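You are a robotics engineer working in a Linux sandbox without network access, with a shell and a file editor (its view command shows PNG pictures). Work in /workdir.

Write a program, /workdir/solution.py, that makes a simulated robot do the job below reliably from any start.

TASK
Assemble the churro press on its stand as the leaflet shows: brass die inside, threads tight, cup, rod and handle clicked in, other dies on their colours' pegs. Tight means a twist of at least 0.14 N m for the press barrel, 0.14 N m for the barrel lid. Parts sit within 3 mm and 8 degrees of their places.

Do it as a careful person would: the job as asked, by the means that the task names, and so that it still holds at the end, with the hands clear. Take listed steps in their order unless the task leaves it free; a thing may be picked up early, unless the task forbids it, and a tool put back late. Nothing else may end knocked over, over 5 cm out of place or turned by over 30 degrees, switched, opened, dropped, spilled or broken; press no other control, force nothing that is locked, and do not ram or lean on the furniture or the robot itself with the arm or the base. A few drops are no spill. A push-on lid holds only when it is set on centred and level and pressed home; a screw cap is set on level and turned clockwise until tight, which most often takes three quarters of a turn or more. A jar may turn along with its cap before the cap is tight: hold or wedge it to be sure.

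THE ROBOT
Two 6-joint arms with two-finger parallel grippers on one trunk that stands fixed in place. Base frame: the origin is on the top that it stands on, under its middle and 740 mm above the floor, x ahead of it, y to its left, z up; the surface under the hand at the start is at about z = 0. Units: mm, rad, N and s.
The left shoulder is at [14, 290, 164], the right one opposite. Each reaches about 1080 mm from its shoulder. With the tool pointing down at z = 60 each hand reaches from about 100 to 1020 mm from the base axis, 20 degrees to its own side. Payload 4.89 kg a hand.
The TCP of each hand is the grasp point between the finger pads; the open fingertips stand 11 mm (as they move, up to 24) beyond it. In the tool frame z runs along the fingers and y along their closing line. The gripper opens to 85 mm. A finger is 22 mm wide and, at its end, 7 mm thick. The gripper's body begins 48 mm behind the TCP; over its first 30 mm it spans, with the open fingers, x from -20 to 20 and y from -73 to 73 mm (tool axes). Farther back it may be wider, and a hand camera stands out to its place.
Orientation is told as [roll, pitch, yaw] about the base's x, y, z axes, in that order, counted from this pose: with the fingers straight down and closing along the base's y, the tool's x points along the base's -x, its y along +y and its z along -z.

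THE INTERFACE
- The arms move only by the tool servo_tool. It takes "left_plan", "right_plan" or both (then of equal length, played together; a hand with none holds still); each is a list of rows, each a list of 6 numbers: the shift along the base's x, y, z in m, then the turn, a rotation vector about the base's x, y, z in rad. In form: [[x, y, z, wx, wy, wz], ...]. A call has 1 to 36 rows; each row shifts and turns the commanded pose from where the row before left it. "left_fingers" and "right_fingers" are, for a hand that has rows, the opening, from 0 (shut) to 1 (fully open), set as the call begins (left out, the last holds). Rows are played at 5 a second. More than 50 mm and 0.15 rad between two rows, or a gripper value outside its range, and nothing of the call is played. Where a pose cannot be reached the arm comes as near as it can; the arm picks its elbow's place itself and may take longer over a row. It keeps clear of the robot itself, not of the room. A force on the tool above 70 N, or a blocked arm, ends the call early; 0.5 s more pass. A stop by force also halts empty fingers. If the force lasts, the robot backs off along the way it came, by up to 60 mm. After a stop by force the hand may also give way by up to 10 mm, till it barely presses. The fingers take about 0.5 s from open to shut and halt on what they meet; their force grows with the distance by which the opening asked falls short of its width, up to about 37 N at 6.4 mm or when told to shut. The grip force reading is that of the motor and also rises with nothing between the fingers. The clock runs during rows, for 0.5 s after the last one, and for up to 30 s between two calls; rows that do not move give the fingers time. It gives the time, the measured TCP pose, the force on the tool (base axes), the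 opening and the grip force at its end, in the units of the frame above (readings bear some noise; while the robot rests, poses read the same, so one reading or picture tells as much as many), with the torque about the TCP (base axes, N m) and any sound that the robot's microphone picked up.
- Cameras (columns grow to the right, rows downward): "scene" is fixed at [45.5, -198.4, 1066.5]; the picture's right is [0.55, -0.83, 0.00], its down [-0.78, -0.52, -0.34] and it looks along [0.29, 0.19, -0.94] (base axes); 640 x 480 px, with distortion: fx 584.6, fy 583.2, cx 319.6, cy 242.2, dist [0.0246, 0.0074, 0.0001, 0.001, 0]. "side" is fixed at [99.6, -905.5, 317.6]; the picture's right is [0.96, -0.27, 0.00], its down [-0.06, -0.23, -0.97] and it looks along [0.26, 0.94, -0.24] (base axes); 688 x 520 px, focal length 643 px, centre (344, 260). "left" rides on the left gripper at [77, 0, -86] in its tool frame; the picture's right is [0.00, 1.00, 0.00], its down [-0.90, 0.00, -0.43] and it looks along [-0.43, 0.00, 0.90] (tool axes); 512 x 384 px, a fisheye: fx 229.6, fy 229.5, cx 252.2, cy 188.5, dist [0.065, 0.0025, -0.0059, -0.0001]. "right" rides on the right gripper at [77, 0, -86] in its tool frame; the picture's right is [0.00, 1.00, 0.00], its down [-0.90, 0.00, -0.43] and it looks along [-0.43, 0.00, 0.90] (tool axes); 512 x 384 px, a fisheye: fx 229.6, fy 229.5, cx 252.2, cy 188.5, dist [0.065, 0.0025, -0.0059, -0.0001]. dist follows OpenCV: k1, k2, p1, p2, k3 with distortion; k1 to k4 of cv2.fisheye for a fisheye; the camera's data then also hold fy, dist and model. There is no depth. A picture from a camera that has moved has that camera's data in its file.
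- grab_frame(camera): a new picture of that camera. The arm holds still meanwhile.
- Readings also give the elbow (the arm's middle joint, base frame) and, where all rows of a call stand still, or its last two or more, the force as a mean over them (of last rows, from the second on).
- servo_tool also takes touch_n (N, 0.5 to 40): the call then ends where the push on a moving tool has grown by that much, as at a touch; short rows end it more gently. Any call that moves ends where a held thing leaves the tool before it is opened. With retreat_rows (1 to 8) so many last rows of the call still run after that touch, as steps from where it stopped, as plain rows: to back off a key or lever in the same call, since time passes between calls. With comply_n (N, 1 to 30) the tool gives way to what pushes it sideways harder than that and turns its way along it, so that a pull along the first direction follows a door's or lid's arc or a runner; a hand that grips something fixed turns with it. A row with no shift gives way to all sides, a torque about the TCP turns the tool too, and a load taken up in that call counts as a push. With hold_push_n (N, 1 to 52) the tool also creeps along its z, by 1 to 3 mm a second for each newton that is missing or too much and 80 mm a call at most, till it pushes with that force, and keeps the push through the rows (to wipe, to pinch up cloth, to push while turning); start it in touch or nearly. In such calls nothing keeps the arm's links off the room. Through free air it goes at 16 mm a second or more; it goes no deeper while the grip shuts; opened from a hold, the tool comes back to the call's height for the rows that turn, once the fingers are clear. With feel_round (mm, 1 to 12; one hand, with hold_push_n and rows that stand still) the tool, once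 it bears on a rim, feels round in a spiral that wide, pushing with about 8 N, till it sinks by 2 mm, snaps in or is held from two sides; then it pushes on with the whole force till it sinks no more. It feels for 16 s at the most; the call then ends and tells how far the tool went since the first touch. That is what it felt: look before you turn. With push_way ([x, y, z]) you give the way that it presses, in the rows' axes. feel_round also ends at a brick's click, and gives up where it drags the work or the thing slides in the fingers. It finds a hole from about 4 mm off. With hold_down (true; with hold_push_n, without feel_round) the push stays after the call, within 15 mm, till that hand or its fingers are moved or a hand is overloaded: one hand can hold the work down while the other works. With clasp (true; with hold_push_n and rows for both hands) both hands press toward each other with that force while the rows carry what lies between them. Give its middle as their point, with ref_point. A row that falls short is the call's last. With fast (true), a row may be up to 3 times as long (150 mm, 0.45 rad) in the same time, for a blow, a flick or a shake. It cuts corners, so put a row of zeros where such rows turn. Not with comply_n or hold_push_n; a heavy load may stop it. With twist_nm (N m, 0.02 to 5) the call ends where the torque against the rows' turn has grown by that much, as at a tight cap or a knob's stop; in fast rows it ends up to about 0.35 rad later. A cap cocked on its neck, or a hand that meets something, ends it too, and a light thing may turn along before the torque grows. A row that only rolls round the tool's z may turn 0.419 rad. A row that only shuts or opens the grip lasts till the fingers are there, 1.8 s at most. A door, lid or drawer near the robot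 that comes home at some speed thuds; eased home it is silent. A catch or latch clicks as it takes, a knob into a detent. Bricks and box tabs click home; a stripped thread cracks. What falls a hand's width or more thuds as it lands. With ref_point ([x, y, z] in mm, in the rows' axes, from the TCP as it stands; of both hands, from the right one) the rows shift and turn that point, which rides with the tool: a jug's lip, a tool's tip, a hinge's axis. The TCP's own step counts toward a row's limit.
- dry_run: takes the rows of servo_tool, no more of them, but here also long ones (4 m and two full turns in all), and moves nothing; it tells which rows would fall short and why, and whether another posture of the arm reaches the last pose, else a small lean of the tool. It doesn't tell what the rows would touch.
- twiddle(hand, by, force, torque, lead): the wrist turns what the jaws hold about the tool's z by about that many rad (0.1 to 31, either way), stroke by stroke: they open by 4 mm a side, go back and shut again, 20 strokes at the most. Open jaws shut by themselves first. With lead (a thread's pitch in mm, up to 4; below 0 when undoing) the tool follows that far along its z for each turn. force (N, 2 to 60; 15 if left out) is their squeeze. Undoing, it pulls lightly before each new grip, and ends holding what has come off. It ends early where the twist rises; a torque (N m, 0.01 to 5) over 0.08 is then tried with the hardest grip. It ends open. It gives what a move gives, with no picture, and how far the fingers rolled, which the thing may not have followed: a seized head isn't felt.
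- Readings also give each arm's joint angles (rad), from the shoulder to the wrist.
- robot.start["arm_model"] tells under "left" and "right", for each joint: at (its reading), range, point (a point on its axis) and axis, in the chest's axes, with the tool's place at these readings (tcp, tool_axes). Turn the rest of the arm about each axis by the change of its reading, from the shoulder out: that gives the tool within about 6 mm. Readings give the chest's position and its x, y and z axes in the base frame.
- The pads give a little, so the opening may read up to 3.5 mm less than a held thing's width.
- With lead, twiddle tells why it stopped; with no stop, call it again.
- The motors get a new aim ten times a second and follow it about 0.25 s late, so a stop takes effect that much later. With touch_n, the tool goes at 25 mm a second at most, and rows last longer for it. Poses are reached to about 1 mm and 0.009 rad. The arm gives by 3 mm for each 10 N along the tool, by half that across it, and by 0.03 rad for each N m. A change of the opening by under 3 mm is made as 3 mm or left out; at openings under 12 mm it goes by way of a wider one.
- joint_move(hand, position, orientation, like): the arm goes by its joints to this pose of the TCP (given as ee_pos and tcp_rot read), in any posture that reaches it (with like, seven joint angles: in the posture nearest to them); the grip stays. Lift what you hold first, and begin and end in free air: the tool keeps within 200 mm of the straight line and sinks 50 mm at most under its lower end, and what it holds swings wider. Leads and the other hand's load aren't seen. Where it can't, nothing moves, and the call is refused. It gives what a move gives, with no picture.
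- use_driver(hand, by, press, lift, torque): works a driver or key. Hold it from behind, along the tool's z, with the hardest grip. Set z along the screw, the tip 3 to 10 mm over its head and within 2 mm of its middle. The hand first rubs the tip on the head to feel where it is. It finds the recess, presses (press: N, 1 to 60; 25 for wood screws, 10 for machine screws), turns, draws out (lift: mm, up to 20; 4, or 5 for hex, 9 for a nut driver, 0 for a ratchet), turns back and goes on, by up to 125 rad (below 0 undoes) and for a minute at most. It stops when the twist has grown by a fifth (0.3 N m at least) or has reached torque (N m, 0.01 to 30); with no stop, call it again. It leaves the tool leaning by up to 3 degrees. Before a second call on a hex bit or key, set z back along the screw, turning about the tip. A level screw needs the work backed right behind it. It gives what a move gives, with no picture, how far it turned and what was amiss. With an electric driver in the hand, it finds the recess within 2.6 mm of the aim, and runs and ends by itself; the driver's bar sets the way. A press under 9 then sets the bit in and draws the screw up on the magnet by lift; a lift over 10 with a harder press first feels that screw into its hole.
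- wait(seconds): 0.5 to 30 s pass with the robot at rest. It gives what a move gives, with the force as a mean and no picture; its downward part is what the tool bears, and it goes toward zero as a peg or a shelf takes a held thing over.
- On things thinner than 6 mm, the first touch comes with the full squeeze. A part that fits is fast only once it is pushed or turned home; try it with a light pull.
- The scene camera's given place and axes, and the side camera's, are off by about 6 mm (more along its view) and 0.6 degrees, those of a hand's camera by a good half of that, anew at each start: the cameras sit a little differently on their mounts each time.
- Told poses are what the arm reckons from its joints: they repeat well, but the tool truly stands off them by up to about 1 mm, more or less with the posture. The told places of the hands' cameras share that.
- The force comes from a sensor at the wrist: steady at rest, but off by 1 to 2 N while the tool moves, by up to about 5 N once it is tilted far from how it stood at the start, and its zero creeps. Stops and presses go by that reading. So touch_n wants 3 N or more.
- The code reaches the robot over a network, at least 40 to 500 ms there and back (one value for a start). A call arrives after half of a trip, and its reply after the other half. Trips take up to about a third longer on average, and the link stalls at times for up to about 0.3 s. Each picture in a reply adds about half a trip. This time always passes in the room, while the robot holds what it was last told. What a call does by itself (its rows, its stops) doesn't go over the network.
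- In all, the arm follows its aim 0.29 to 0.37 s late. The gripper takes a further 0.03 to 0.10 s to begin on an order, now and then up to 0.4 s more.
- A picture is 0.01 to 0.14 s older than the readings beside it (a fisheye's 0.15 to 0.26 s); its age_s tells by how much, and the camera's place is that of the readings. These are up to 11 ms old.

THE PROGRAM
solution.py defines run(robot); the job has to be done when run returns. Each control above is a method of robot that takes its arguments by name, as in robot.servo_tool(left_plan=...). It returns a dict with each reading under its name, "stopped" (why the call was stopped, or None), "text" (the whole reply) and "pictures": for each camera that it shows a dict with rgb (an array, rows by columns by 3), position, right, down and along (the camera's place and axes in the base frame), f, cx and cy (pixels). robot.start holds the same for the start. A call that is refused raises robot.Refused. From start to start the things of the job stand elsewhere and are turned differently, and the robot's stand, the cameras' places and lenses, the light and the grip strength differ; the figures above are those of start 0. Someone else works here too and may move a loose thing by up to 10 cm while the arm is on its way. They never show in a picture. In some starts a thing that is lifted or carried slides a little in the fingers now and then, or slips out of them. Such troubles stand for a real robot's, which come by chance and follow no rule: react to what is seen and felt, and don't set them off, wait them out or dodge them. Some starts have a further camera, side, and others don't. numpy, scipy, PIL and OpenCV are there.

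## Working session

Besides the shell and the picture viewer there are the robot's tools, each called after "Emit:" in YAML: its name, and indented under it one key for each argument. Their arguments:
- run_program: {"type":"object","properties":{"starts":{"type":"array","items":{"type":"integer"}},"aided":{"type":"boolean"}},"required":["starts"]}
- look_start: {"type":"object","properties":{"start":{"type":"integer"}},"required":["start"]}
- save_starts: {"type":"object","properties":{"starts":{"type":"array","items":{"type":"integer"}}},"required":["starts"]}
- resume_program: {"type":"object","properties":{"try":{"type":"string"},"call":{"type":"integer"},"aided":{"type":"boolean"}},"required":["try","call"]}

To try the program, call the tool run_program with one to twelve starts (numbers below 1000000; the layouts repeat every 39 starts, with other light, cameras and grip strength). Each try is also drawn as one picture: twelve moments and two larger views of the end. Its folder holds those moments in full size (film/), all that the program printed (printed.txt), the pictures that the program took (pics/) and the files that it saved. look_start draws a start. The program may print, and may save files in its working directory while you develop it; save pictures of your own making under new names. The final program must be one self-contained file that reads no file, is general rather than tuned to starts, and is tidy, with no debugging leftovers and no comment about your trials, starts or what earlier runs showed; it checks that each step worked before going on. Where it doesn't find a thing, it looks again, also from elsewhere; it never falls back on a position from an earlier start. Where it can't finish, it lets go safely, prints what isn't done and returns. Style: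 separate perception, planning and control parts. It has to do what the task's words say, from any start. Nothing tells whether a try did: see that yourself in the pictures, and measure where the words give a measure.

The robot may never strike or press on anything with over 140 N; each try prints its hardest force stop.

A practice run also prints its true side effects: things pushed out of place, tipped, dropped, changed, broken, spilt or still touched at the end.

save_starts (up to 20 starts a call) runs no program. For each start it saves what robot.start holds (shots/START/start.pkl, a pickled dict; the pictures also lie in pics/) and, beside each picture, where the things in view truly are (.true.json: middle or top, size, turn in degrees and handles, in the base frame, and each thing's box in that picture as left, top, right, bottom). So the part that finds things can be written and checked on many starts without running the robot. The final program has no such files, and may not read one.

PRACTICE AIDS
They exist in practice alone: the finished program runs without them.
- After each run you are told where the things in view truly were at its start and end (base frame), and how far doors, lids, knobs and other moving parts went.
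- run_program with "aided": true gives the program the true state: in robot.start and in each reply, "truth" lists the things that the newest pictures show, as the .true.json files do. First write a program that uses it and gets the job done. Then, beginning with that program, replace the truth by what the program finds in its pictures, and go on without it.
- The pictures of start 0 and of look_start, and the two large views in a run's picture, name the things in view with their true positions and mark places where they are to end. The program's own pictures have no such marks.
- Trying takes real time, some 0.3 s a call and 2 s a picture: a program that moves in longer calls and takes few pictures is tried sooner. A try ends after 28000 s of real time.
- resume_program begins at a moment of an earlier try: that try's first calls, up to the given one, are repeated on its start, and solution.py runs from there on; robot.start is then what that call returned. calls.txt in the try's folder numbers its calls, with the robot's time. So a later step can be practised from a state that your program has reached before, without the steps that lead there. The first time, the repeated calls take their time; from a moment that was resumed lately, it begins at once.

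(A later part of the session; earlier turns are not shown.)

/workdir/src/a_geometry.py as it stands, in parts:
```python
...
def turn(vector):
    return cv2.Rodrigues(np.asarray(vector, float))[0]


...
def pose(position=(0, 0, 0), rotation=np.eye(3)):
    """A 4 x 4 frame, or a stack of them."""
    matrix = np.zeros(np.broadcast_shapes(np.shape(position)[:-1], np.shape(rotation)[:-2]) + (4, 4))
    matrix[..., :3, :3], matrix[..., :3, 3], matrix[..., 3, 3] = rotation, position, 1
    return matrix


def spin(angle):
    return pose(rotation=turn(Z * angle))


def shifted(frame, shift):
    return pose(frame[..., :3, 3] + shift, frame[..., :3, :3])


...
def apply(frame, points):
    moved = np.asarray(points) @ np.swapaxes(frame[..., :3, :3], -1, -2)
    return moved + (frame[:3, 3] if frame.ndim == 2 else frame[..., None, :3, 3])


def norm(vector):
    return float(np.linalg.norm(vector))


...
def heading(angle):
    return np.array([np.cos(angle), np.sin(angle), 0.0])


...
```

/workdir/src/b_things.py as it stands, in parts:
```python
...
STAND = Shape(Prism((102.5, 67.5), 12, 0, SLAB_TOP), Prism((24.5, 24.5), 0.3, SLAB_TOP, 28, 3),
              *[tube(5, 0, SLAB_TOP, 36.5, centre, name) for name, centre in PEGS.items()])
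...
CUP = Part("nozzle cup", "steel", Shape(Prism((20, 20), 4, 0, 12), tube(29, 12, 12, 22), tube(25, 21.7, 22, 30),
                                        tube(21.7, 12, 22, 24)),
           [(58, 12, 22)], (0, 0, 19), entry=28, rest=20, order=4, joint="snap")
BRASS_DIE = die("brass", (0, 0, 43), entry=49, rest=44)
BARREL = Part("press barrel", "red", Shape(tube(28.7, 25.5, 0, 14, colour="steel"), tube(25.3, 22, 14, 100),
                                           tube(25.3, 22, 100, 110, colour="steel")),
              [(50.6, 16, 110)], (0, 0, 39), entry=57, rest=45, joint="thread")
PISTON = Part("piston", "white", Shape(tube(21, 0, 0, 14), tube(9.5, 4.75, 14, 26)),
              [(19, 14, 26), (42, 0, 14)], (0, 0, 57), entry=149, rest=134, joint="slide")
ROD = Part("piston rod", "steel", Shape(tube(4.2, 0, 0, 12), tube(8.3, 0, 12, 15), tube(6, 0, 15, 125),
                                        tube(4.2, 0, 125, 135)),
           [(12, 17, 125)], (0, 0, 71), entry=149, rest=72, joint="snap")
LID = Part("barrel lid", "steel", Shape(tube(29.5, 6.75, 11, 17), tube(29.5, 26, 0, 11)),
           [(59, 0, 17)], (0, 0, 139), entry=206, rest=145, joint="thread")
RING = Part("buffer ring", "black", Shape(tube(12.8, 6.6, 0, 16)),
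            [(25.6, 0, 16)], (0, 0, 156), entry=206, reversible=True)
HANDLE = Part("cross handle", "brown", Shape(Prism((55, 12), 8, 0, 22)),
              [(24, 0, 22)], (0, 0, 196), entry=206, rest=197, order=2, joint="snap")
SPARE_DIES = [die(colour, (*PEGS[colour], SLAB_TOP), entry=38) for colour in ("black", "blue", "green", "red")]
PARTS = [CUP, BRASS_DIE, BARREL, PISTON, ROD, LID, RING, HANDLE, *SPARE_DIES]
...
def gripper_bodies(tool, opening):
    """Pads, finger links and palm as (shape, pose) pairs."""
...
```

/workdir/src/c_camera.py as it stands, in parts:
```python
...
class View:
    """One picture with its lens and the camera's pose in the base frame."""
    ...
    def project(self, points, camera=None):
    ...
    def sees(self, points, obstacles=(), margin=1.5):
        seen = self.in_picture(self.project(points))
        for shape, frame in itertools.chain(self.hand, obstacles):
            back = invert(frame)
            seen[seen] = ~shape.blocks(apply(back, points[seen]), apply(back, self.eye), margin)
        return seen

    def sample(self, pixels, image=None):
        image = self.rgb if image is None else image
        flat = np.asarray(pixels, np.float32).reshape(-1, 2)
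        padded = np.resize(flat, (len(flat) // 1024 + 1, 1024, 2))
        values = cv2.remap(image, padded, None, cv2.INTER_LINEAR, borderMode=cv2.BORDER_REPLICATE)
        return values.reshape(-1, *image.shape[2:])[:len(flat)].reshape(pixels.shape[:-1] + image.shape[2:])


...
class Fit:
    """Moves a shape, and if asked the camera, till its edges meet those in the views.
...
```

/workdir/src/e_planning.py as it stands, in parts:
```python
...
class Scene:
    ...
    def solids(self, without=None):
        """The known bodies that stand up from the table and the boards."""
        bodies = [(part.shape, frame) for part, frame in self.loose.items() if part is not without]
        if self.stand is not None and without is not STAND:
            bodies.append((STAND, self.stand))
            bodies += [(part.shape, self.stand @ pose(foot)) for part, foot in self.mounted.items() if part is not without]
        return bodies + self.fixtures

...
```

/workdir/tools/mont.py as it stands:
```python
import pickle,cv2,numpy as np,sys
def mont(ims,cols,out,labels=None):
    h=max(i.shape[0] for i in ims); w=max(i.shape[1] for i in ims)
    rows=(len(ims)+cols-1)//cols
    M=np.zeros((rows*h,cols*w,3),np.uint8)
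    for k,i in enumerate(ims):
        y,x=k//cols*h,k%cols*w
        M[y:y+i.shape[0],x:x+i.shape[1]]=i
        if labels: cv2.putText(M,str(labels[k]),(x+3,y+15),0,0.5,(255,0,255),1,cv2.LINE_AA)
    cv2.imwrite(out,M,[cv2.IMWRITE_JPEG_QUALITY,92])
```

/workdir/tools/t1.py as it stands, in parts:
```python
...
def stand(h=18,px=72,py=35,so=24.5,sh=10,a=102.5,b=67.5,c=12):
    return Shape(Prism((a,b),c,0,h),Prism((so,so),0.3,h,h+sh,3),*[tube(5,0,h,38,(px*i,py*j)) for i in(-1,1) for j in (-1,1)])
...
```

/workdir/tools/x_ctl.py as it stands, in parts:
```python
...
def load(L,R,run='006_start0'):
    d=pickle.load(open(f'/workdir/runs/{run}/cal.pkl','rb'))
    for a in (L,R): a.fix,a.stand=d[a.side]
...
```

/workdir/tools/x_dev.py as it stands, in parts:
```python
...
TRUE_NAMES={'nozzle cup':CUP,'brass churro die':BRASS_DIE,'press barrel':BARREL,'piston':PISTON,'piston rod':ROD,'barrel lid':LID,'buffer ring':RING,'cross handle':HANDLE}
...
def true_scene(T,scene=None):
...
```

Emit:
run_program:
  starts: [1,3,4,6]
  aided: true

```text
start 1: the program ran to its end; ended at 252 s after 167 calls; force stops 0; side effects: none; picture: runs/017_start1/film.png
truly, at the start (base frame, mm): marble stand middle [323.0, -27.0, 19.0], turned 31.0 degrees; red churro die middle [191.0, 228.0, 7.0], turned -140.0 degrees; green churro die middle [379.0, 250.0, 15.0], turned -74.0 degrees; blue churro die middle [270.0, 348.0, 15.0], turned -95.0 degrees; black churro die middle [286.0, 408.0, 15.0], turned -73.0 degrees; brass churro die middle [462.0, 249.0, 15.0], turned -95.0 degrees; piston middle [398.0, -411.0, 21.0], turned -72.0 degrees; buffer ring middle [517.0, -407.0, 14.0], turned -172.0 degrees; nozzle cup middle [470.0, 339.0, 23.0], turned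 -95.0 degrees; press barrel middle [356.0, -325.0, 35.0], turned 98.0 degrees; piston rod middle [462.0, -398.0, 76.0], turned -94.0 degrees; barrel lid middle [392.0, -194.0, 15.0], turned -28.0 degrees; cross handle middle [291.0, -292.0, 19.0], turned -104.0 degrees; churro press leaflet middle [657.0, -7.0, 133.0], turned -89.0 degrees; churro press board middle [373.0, -316.0, 10.0], turned -94.0 degrees; churro press board middle [369.0, 329.0, 4.0], turned -95.0 degrees
truly, at the end (base frame, mm): marble stand middle [323.0, -27.0, 19.0], turned 31.0 degrees; red churro die middle [191.0, 228.0, 7.0], turned -140.0 degrees; green churro die middle [379.0, 250.0, 15.0], turned -74.0 degrees; blue churro die middle [270.0, 348.0, 15.0], turned -95.0 degrees; black churro die middle [286.0, 408.0, 15.0], turned -73.0 degrees; brass churro die middle [462.0, 249.0, 15.0], turned -95.0 degrees; piston middle [398.0, -411.0, 21.0], turned -72.0 degrees; buffer ring middle [517.0, -407.0, 14.0], turned -172.0 degrees; nozzle cup middle [470.0, 339.0, 23.0], turned -95.0 degrees; press barrel middle [356.0, -325.0, 35.0], turned 98.0 degrees; piston rod middle [462.0, -398.0, 76.0], turned -94.0 degrees; barrel lid middle [392.0, -194.0, 15.0], turned -28.0 degrees; cross handle middle [291.0, -292.0, 19.0], turned -104.0 degrees; churro press board middle [369.0, 329.0, 4.0], turned -95.0 degrees; churro press board middle [373.0, -316.0, 10.0], turned -94.0 degrees; yellow t-shirt middle [668.0, 450.0, 36.0], its own corners (two of the hem, then the upper outer ends) [[589.0, 448.0, 5.0], [661.0, 455.0, 5.0], [714.0, 350.0, 5.0], [615.0, 528.0, 5.0]], the middle of its top edge [751.0, 425.0, 9.0], 20% lying open
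home True
home True
survey 34.8 40.37075614929199
left 148.2 162.31071949005127
right 251.7 273.3320801258087

start 3: the program ran to its end; ended at 220 s after 166 calls; force stops 0; side effects: none; picture: runs/017_start3/film.png
truly, at the start (base frame, mm): marble stand middle [230.0, 43.0, 19.0], turned 150.0 degrees; red churro die middle [295.0, 286.0, 15.0], turned 9.0 degrees; green churro die middle [241.0, 224.0, 15.0], turned -93.0 degrees; blue churro die middle [320.0, 414.0, 15.0], turned -39.0 degrees; black churro die middle [375.0, 345.0, 15.0], turned -90.0 degrees; brass churro die middle [372.0, 257.0, 15.0], turned 78.0 degrees; piston middle [363.0, -434.0, 21.0], turned 131.0 degrees; buffer ring middle [355.0, -187.0, 8.0], turned -165.0 degrees; nozzle cup middle [489.0, 270.0, 23.0], turned 56.0 degrees; press barrel middle [571.0, -248.0, 27.0], turned -1.0 degrees; piston rod middle [449.0, -417.0, 76.0], turned -95.0 degrees; barrel lid middle [399.0, -299.0, 17.0], turned 108.0 degrees; cross handle middle [272.0, -338.0, 19.0], turned 60.0 degrees; churro press leaflet middle [681.0, -31.0, 133.0], turned -89.0 degrees; churro press board middle [360.0, -335.0, 10.0], turned -95.0 degrees; churro press board middle [375.0, 335.0, 4.0], turned -90.0 degrees
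truly, at the end (base frame, mm): marble stand middle [230.0, 43.0, 19.0], turned 150.0 degrees; red churro die middle [295.0, 286.0, 15.0], turned 9.0 degrees; green churro die middle [241.0, 224.0, 15.0], turned -93.0 degrees; blue churro die middle [320.0, 414.0, 15.0], turned -39.0 degrees; black churro die middle [375.0, 345.0, 15.0], turned -90.0 degrees; brass churro die middle [372.0, 257.0, 15.0], turned 78.0 degrees; piston middle [363.0, -434.0, 21.0], turned 131.0 degrees; buffer ring middle [355.0, -187.0, 8.0], turned -165.0 degrees; nozzle cup middle [489.0, 270.0, 23.0], turned 56.0 degrees; press barrel middle [571.0, -248.0, 27.0], turned -1.0 degrees; piston rod middle [449.0, -417.0, 76.0], turned -95.0 degrees; barrel lid middle [399.0, -299.0, 17.0], turned 108.0 degrees; cross handle middle [272.0, -338.0, 19.0], turned 60.0 degrees; churro press board middle [375.0, 335.0, 4.0], turned -90.0 degrees; churro press board middle [360.0, -335.0, 10.0], turned -95.0 degrees; yellow t-shirt middle [658.0, 435.0, 36.0], its own corners (two of the hem, then the upper outer ends) [[579.0, 430.0, 5.0], [651.0, 439.0, 5.0], [707.0, 336.0, 5.0], [603.0, 511.0, 5.0]], the middle of its top edge [742.0, 413.0, 9.0], 20% lying open
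home True
home True
survey 30.5 37.926149129867554
left 138.8 158.8391411304474
no cal view right calhigh 1.5 0.35
no cal view right callow 1.5 0.35
right 219.5 250.8807897567749

start 4: the program ran to its end; ended at 252 s after 173 calls; force stops 0; side effects: none; picture: runs/017_start4/film.png
truly, at the start (base frame, mm): marble stand middle [336.0, 18.0, 19.0], turned -164.0 degrees; red churro die middle [120.0, 184.0, 7.0], turned 0.0 degrees; green churro die middle [369.0, 210.0, 15.0], turned -8.0 degrees; blue churro die middle [217.0, 355.0, 15.0], turned 112.0 degrees; black churro die middle [299.0, 383.0, 15.0], turned -13.0 degrees; brass churro die middle [442.0, 156.0, 14.0], turned 179.0 degrees; piston middle [342.0, -489.0, 19.0], turned -174.0 degrees; buffer ring middle [433.0, -479.0, 16.0], turned 155.0 degrees; nozzle cup middle [429.0, 299.0, 23.0], turned -92.0 degrees; press barrel middle [463.0, -241.0, 32.0], turned 7.0 degrees; piston rod middle [420.0, -440.0, 76.0], turned -90.0 degrees; barrel lid middle [319.0, -284.0, 17.0], turned -27.0 degrees; cross handle middle [275.0, -419.0, 19.0], turned -91.0 degrees; churro press leaflet middle [635.0, -20.0, 133.0], turned -90.0 degrees; yellow t-shirt middle [613.0, 378.0, 36.0], its own corners (two of the hem, then the upper outer ends) [[534.0, 374.0, 5.0], [606.0, 382.0, 5.0], [661.0, 278.0, 5.0], [560.0, 455.0, 5.0]], the middle of its top edge [697.0, 354.0, 9.0], 20% lying open
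truly, at the end (base frame, mm): marble stand middle [336.0, 18.0, 19.0], turned -164.0 degrees; red churro die middle [120.0, 184.0, 7.0], turned 0.0 degrees; green churro die middle [369.0, 210.0, 15.0], turned -8.0 degrees; blue churro die middle [217.0, 355.0, 15.0], turned 112.0 degrees; black churro die middle [299.0, 383.0, 15.0], turned -13.0 degrees; brass churro die middle [442.0, 156.0, 14.0], turned 179.0 degrees; piston middle [342.0, -489.0, 19.0], turned -174.0 degrees; buffer ring middle [433.0, -479.0, 16.0], turned 155.0 degrees; nozzle cup middle [429.0, 299.0, 23.0], turned -92.0 degrees; press barrel middle [463.0, -241.0, 32.0], turned 7.0 degrees; piston rod middle [420.0, -440.0, 76.0], turned -90.0 degrees; barrel lid middle [319.0, -284.0, 17.0], turned -27.0 degrees; cross handle middle [275.0, -419.0, 19.0], turned -91.0 degrees; yellow t-shirt middle [613.0, 378.0, 36.0], its own corners (two of the hem, then the upper outer ends) [[534.0, 374.0, 5.0], [606.0, 382.0, 5.0], [661.0, 278.0, 5.0], [560.0, 455.0, 5.0]], the middle of its top edge [697.0, 354.0, 9.0], 20% lying open; churro press board middle [325.0, -365.0, 10.0], turned -90.0 degrees; washing basin middle [610.0, 368.0, 30.0], turned -91.0 degrees
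home True
home True
survey 36.4 41.321677923202515
left 149.4 164.3420581817627
right 251.5 276.1184341907501

start 6: the program ran to its end; ended at 239 s after 170 calls; force stops 0; side effects: none; picture: runs/017_start6/film.png
truly, at the start (base frame, mm): marble stand middle [374.0, -34.0, 19.0], turned -95.0 degrees; red churro die middle [84.0, 205.0, 7.0], turned 36.0 degrees; green churro die middle [303.0, 170.0, 15.0], turned 164.0 degrees; blue churro die middle [225.0, 289.0, 15.0], turned -89.0 degrees; black churro die middle [249.0, 354.0, 15.0], turned -46.0 degrees; brass churro die middle [460.0, 185.0, 15.0], turned 116.0 degrees; piston middle [380.0, -350.0, 21.0], turned -171.0 degrees; buffer ring middle [321.0, -443.0, 16.0], turned 101.0 degrees; nozzle cup middle [425.0, 302.0, 23.0], turned -89.0 degrees; press barrel middle [430.0, -253.0, 33.0], turned -44.0 degrees; piston rod middle [414.0, -419.0, 76.0], turned -94.0 degrees; barrel lid middle [472.0, -361.0, 16.0], turned -161.0 degrees; cross handle middle [207.0, -262.0, 19.0], turned 152.0 degrees; churro press leaflet middle [622.0, -42.0, 133.0], turned -88.0 degrees; churro press board middle [323.0, -339.0, 10.0], turned -94.0 degrees; yellow t-shirt middle [617.0, 362.0, 36.0], its own corners (two of the hem, then the upper outer ends) [[538.0, 355.0, 5.0], [610.0, 366.0, 5.0], [668.0, 264.0, 5.0], [561.0, 437.0, 5.0]], the middle of its top edge [701.0, 341.0, 9.0], 21% lying open
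truly, at the end (base frame, mm): marble stand middle [374.0, -34.0, 19.0], turned -95.0 degrees; red churro die middle [84.0, 205.0, 7.0], turned 36.0 degrees; green churro die middle [303.0, 170.0, 15.0], turned 164.0 degrees; blue churro die middle [225.0, 289.0, 15.0], turned -89.0 degrees; black churro die middle [249.0, 354.0, 15.0], turned -46.0 degrees; brass churro die middle [460.0, 185.0, 15.0], turned 116.0 degrees; piston middle [380.0, -350.0, 21.0], turned -171.0 degrees; buffer ring middle [321.0, -443.0, 16.0], turned 101.0 degrees; nozzle cup middle [425.0, 302.0, 23.0], turned -89.0 degrees; press barrel middle [430.0, -253.0, 33.0], turned -44.0 degrees; piston rod middle [414.0, -419.0, 76.0], turned -94.0 degrees; barrel lid middle [472.0, -361.0, 16.0], turned -161.0 degrees; cross handle middle [207.0, -262.0, 19.0], turned 152.0 degrees; yellow t-shirt middle [617.0, 362.0, 36.0], its own corners (two of the hem, then the upper outer ends) [[538.0, 355.0, 5.0], [610.0, 366.0, 5.0], [668.0, 264.0, 5.0], [561.0, 437.0, 5.0]], the middle of its top edge [701.0, 341.0, 9.0], 21% lying open; churro press board middle [323.0, -339.0, 10.0], turned -94.0 degrees; washing basin middle [614.0, 352.0, 30.0], turned -89.0 degrees
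home True
home True
survey 33.2 40.26342177391052
left 142.3 164.39970993995667
right 239.3 272.9731512069702
```

```bash
cd /workdir; cat >> tools/lib.py <<'EOF'
exec(open('/workdir/tools/x_dev.py').read())
def shots(run):
    S=pickle.load(open(f'/workdir/runs/{run}/shots.pkl','rb'))
    for p in S: p['rgb']=cv2.imdecode(p['rgb'],1)
    return S
def view_of(p,mount=None): return View(p,p.get('mount') if mount is None else mount,gripper_bodies(p['tool'],p['w']))
EOF
cat > /tmp/t.py <<'EOF'
exec(open('/workdir/tools/lib.py').read())
S=shots('017_start4')
mont([p['rgb'][...,::-1] for p in S if p['tag']=='survey'],4,'view/a.jpg')
for run in ('017_start1','017_start3','017_start4','017_start6'):
    S=shots(run); sc=true_scene(S[-1]['truth'])
    for side in ('left','right'):
        M={}
        for tags in (('calhigh',),('callow',),('calhigh','survey'),('calhigh','callow','survey')):
            V=[view_of(p) for p in S if p['side']==side and p['tag'] in tags]
            place=lambda x: shifted(sc.stand@spin(x[3]),x[:3]); mount=lambda x: pose(x[4:7],turn(x[7:10]))
            f=Fit(V,STAND,place,[5,5,2,.05,4,4,4,.01,.01,.01],[12,8,5,3,2,1.5,1.5],mount=mount)
            E=[]
            for part in PARTS:
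                W=[view_of(p,mount(f.x)) for p in S if p['side']==side and p['tag']==part.name][:2]
                t=[t for k,t in S[-1]['truth'].items() if TRUE_NAMES.get(k) is part][0]
                if W and t['tilt']==0 and part is not CUP:
                    g=Fit(W,part.shape,lambda x: shifted(sc.loose[part],x),[3,3,3],[5,3,2,1.5]); E.append(g.x)
            print(run,side,'+'.join(t[-4:] for t in tags).ljust(15),f.x[:3],f.x[4:7],np.degrees(f.x[7:]),round(f.support,2),'parts',np.mean(E,0),np.std(E,0))
EOF
python3 /tmp/t.py
```

```text
017_start1 left high            [1.06 0.81 0.16] [ 1.19 -2.45  3.71] [ 0.33 -0.01 -0.18] 0.75 parts [ 0.42  0.26 -0.23] [0.37 0.34 0.28]
017_start1 left llow            [0.95 0.75 0.46] [ 0.94 -1.88  3.54] [ 0.46  0.02 -0.31] 0.69 parts [0.57 0.22 0.32] [0.37 0.27 0.26]
017_start1 left high+rvey       [1.08 0.75 0.11] [ 0.52 -2.    3.87] [ 0.43  0.13 -0.16] 0.77 parts [0.57 0.24 0.29] [0.37 0.27 0.27]
017_start1 left high+llow+rvey  [1.02 0.76 0.29] [ 0.37 -2.14  3.67] [ 0.4   0.14 -0.15] 0.74 parts [0.58 0.24 0.18] [0.35 0.24 0.24]
017_start1 right high            [ 0.03  0.42 -0.42] [-0.06  0.08  0.43] [ 0.2   0.32 -0.29] 0.68 parts [-0.38 -0.11 -1.7 ] [0.36 0.37 0.53]
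017_start1 right llow            [-0.15  0.28  0.14] [-0.24  0.52 -0.16] [ 0.26  0.38 -0.35] 0.64 parts [-0.38 -0.05 -1.46] [0.33 0.27 0.39]
017_start1 right high+rvey       [ 0.01  0.5  -0.19] [ 0.24 -0.3   0.16] [ 0.1   0.22 -0.07] 0.69 parts [-0.34 -0.08 -2.01] [0.34 0.35 0.36]
017_start1 right high+llow+rvey  [-0.08  0.41  0.06] [ 0.25  0.12 -0.08] [ 0.17  0.21 -0.08] 0.67 parts [-0.32 -0.07 -1.62] [0.32 0.33 0.37]
017_start3 left high            [-0.39  0.4   0.87] [0.64 0.29 4.46] [-0.49 -0.07  0.02] 0.74 parts [-0.75  0.48  0.28] [0.06 0.09 0.25]
017_start3 left llow            [-0.45  0.79  1.15] [0.19 1.12 4.02] [-0.29  0.    0.16] 0.64 parts [-0.7   0.41  0.66] [0.1  0.13 0.24]
017_start3 left high+rvey       [-0.39  0.41  1.07] [0.47 0.37 4.2 ] [-0.5  -0.04  0.07] 0.74 parts [-0.74  0.45  0.49] [0.07 0.1  0.24]
017_start3 left high+llow+rvey  [-0.44  0.7   1.21] [0.11 0.39 3.88] [-0.49  0.04  0.1 ] 0.7 parts [-0.73  0.42  0.47] [0.09 0.11 0.25]
017_start3 right high            [0.64 0.13 0.38] [-0.39  1.23  3.07] [-0.29 -0.07 -0.17] 0.7 parts [ 0.41 -0.27 -0.63] [0.28 0.35 0.93]
017_start3 right llow            [ 0.63 -0.15  1.  ] [-1.29  1.35  2.39] [-0.28  0.14 -0.38] 0.66 parts [ 0.39 -0.32 -0.26] [0.32 0.38 0.81]
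017_start3 right high+rvey       [0.65 0.15 0.12] [0.16 0.81 3.27] [-0.34 -0.18 -0.16] 0.7 parts [ 0.41 -0.22 -1.16] [0.31 0.39 0.97]
017_start3 right high+llow+rvey  [ 0.67 -0.01  0.48] [-0.15  0.64  2.86] [-0.4  -0.15 -0.18] 0.68 parts [ 0.4  -0.27 -1.01] [0.26 0.33 0.84]
017_start4 left high            [-0.58 -0.91  1.08] [ 1.18  1.28 -0.96] [-0.    0.01  0.33] 0.72 parts [-0.31 -0.59  0.82] [0.32 0.32 0.15]
017_start4 left llow            [-0.59 -0.96  0.68] [ 1.84  0.65 -0.66] [-0.07 -0.24  0.58] 0.64 parts [-0.41 -0.46 -0.17] [0.31 0.24 0.18]
017_start4 left high+rvey       [-0.6  -0.89  1.14] [ 2.06  0.31 -1.22] [-0.2  -0.15  0.25] 0.72 parts [-0.47 -0.58  0.02] [0.33 0.37 0.13]
017_start4 left high+llow+rvey  [-0.64 -0.92  0.92] [ 1.7   0.02 -1.03] [-0.23 -0.11  0.26] 0.69 parts [-0.46 -0.44 -0.36] [0.32 0.26 0.16]
017_start4 right high            [-1.14  0.59 -0.11] [ 0.61 -0.56  1.95] [ 0.04 -0.21  0.38] 0.7 parts [ 0.07  1.29 -0.9 ] [0.31 0.11 0.65]
017_start4 right llow            [-0.99  0.44 -1.1 ] [ 0.73 -0.62  2.99] [ 0.14 -0.29  0.42] 0.63 parts [ 0.02  1.28 -1.53] [0.29 0.21 0.51]
017_start4 right high+rvey       [-1.21  0.49 -0.07] [2.21 0.52 2.06] [ 0.25 -0.42 -0.13] 0.74 parts [ 0.03  1.47 -0.37] [0.35 0.36 1.  ]
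017_start4 right high+llow+rvey  [-1.1   0.45 -0.64] [ 1.67 -0.26  2.53] [ 0.17 -0.37 -0.07] 0.69 parts [-0.09  1.39 -1.3 ] [0.32 0.22 0.76]
017_start6 left high            [-0.31  0.66  0.32] [0.69 2.17 2.62] [-0.2  -0.19  0.07] 0.71 parts [-0.56  0.22 -0.29] [0.41 0.44 0.3 ]
017_start6 left llow            [-0.33  0.47  0.08] [-0.45  2.4   2.83] [-0.11  0.06 -0.1 ] 0.66 parts [-0.46  0.17 -0.36] [0.31 0.3  0.18]
017_start6 left high+rvey       [-0.32  0.65  0.28] [0.14 2.45 2.71] [-0.14 -0.09  0.08] 0.71 parts [-0.47  0.19 -0.05] [0.34 0.35 0.23]
017_start6 left high+llow+rvey  [-0.3   0.54  0.07] [0.03 2.1  2.82] [-0.19 -0.08  0.08] 0.68 parts [-0.5   0.21 -0.48] [0.33 0.32 0.19]
017_start6 right high            [0.73 1.23 0.03] [-2.39  2.51  0.99] [0.16 0.03 0.03] 0.7 parts [0.3  0.44 0.07] [0.4  0.57 0.92]
017_start6 right llow            [0.65 1.11 0.31] [-2.56  2.33  0.71] [ 0.16 -0.01  0.06] 0.66 parts [ 0.34  0.59 -0.13] [0.32 0.17 0.33]
017_start6 right high+rvey       [0.7  1.26 0.05] [-2.55  1.61  0.79] [-0.03  0.05  0.1 ] 0.73 parts [ 0.38  0.67 -0.16] [0.43 0.23 0.52]
017_start6 right high+llow+rvey  [0.66 1.18 0.15] [-2.9   1.43  0.75] [-0.05  0.09  0.11] 0.7 parts [ 0.31  0.6  -0.61] [0.34 0.2  0.39]
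```

View /workdir/view/a.jpg

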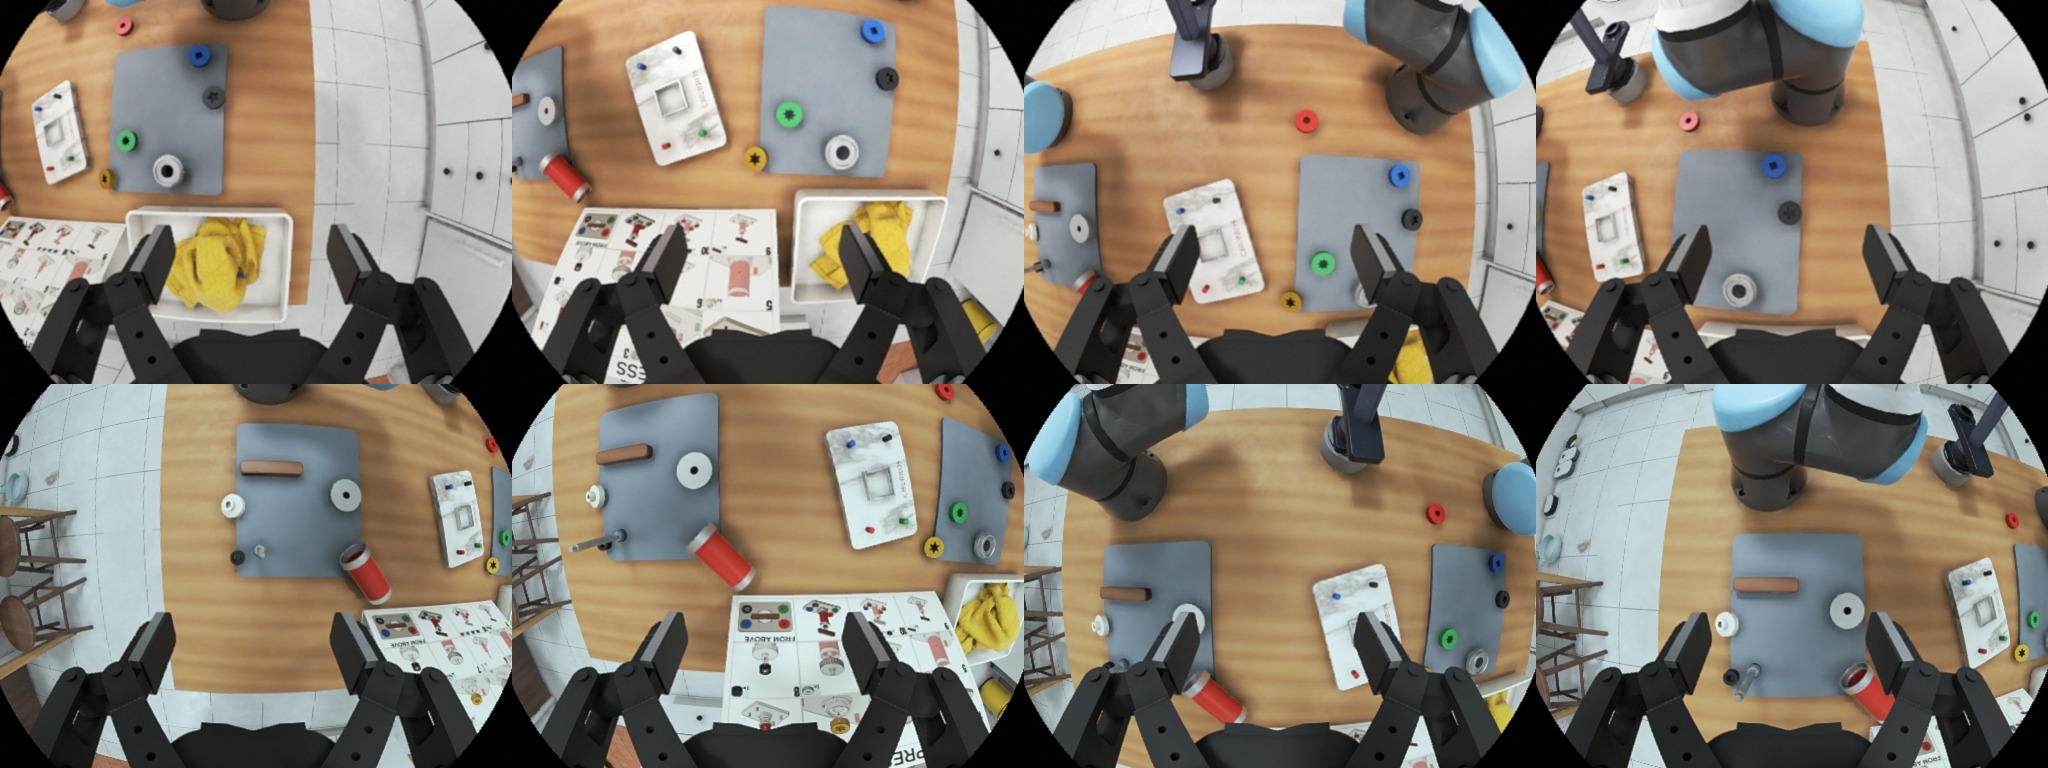

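```bash
cd /workdir; cat > /tmp/t.py <<'EOF'
exec(open('/workdir/tools/lib.py').read())
import collections
D=collections.defaultdict(list)
def wood(rgb):
    l=np.log(rgb[::3,::3].reshape(-1,3)+4); u=l[:,0]-l[:,1]; v=l[:,2]-l[:,1]
    m=(u>0.12)&(u<0.55)&(v<-0.25)&(v>-0.85)&(l[:,1]>4)
    return np.median(l[m],0),m.mean()
for run in ('017_start1','017_start3','017_start4','017_start6'):
    S=shots(run); sc=true_scene(S[-1]['truth'])
    for side in ('left','right'):
        W=np.array([wood(p['rgb'].astype(np.float32))[0] for p in S if p['side']==side]); 
        print(run,side,'wood',np.exp(W.mean(0))-4,'sd L',W[:,1].std().round(3),'sd u',(W[:,0]-W[:,1]).std().round(3),'sd v',(W[:,2]-W[:,1]).std().round(3))
    for p in S:
        v=view_of(p); w,_=wood(v.rgb)
        items=[(q.name,sc.loose[q],r,z) for q,r,z in [(CUP,23,30),(CUP,17,24),(BRASS_DIE,16,14),(PISTON,16,14),(LID,20,17),(RING,9.5,16),(HANDLE,5,22)]+[(d,16,14) for d in SPARE_DIES]]
        items+=[('marble',sc.stand,50,18),('board',sc.boards[0],80,8),('board',sc.boards[-1],80,8),('barrel',shifted(sc.loose[BARREL]@pose([0,0,55]),Z*10),0,0),('rod',sc.loose[ROD],0,70)]
        for n,F,r,z in items:
            pts=apply(F,[r*heading(a)+Z*z for a in np.arange(0,6.28,.3)]); ok=v.sees(pts,[b for b in sc.solids() if norm(b[1][:2,3]-F[:2,3])>60])
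            if ok.mean()>.9 and norm(pts[0]-v.eye)<500:
                l=np.log(np.median(v.sample(v.project(pts[ok])),0)+4)-w
                D[n].append([l[0]-l[1],l[2]-l[1],l.mean()])
for n,a in D.items():
    a=np.array(a); print(n.ljust(14),len(a),*[np.percentile(a[:,k],[2,20,50,80,98]) for k in range(3)])
EOF
python3 /tmp/t.py
```

```text
017_start1 left wood [197.93 148.16  97.94] sd L 0.054 sd u 0.012 sd v 0.014
017_start1 right wood [163.43 124.72  83.59] sd L 0.042 sd u 0.012 sd v 0.009
017_start3 left wood [173.05 131.03  91.23] sd L 0.09 sd u 0.027 sd v 0.011
017_start3 right wood [159.73 114.97  79.96] sd L 0.089 sd u 0.016 sd v 0.008
017_start4 left wood [186.17 139.34  94.81] sd L 0.057 sd u 0.015 sd v 0.011
017_start4 right wood [158.31 125.93  87.48] sd L 0.079 sd u 0.019 sd v 0.006
017_start6 left wood [186.58 134.85  92.57] sd L 0.046 sd u 0.014 sd v 0.014
017_start6 right wood [158.09 116.46  81.14] sd L 0.082 sd u 0.018 sd v 0.009
nozzle cup     92 [-0.33 -0.3  -0.27 -0.24 -0.2 ] [0.3  0.34 0.36 0.38 0.4 ] [-0.1   0.04  0.16  0.32  0.55]
brass die      68 [-0.25 -0.09 -0.01  0.01  0.05] [-0.63 -0.59 -0.54 -0.44  0.11] [-0.46 -0.34 -0.26 -0.06  0.42]
black die      54 [-0.32 -0.3  -0.27 -0.24 -0.22] [0.31 0.36 0.39 0.41 0.43] [-1.49 -0.93 -0.79 -0.68 -0.49]
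blue die       60 [-0.97 -0.9  -0.8  -0.66 -0.5 ] [0.69 0.85 0.89 0.95 1.01] [-0.73 -0.32 -0.16 -0.07  0.03]
green die      65 [-1.15 -1.12 -1.03 -0.9  -0.49] [-0.23 -0.18 -0.12 -0.05  0.2 ] [-0.3  -0.19 -0.12 -0.03  0.27]
marble         79 [-0.33 -0.31 -0.28 -0.26 -0.24] [0.31 0.33 0.34 0.35 0.37] [0.4  0.48 0.51 0.56 0.63]
red die        48 [0.15 0.48 0.76 0.89 0.92] [0.18 0.21 0.26 0.33 0.37] [-0.54 -0.38 -0.28 -0.07  0.23]
piston         51 [-0.32 -0.3  -0.29 -0.26 -0.23] [0.26 0.29 0.31 0.33 0.35] [0.29 0.42 0.46 0.55 0.59]
barrel lid     53 [-0.34 -0.31 -0.29 -0.26 -0.25] [0.33 0.35 0.36 0.37 0.38] [-0.02  0.17  0.26  0.38  0.56]
buffer ring    57 [-0.33 -0.29 -0.25 -0.2  -0.05] [0.09 0.27 0.33 0.37 0.39] [-1.53 -1.17 -0.96 -0.81 -0.31]
cross handle   59 [-0.04  0.02  0.05  0.09  0.11] [0.02 0.05 0.09 0.13 0.2 ] [-0.73 -0.59 -0.38 -0.17  0.11]
barrel         57 [0.32 0.74 0.83 0.86 0.94] [0.19 0.21 0.24 0.27 0.34] [-0.6  -0.52 -0.42 -0.34  0.04]
rod            48 [-0.34 -0.31 -0.25 -0.15 -0.09] [0.18 0.25 0.33 0.38 0.41] [-0.58 -0.32 -0.26 -0.14  0.04]
board          13 [-0.38 -0.37 -0.37 -0.33 -0.3 ] [0.39 0.4  0.42 0.43 0.44] [-0.28 -0.17 -0.07  0.04  0.11]
```

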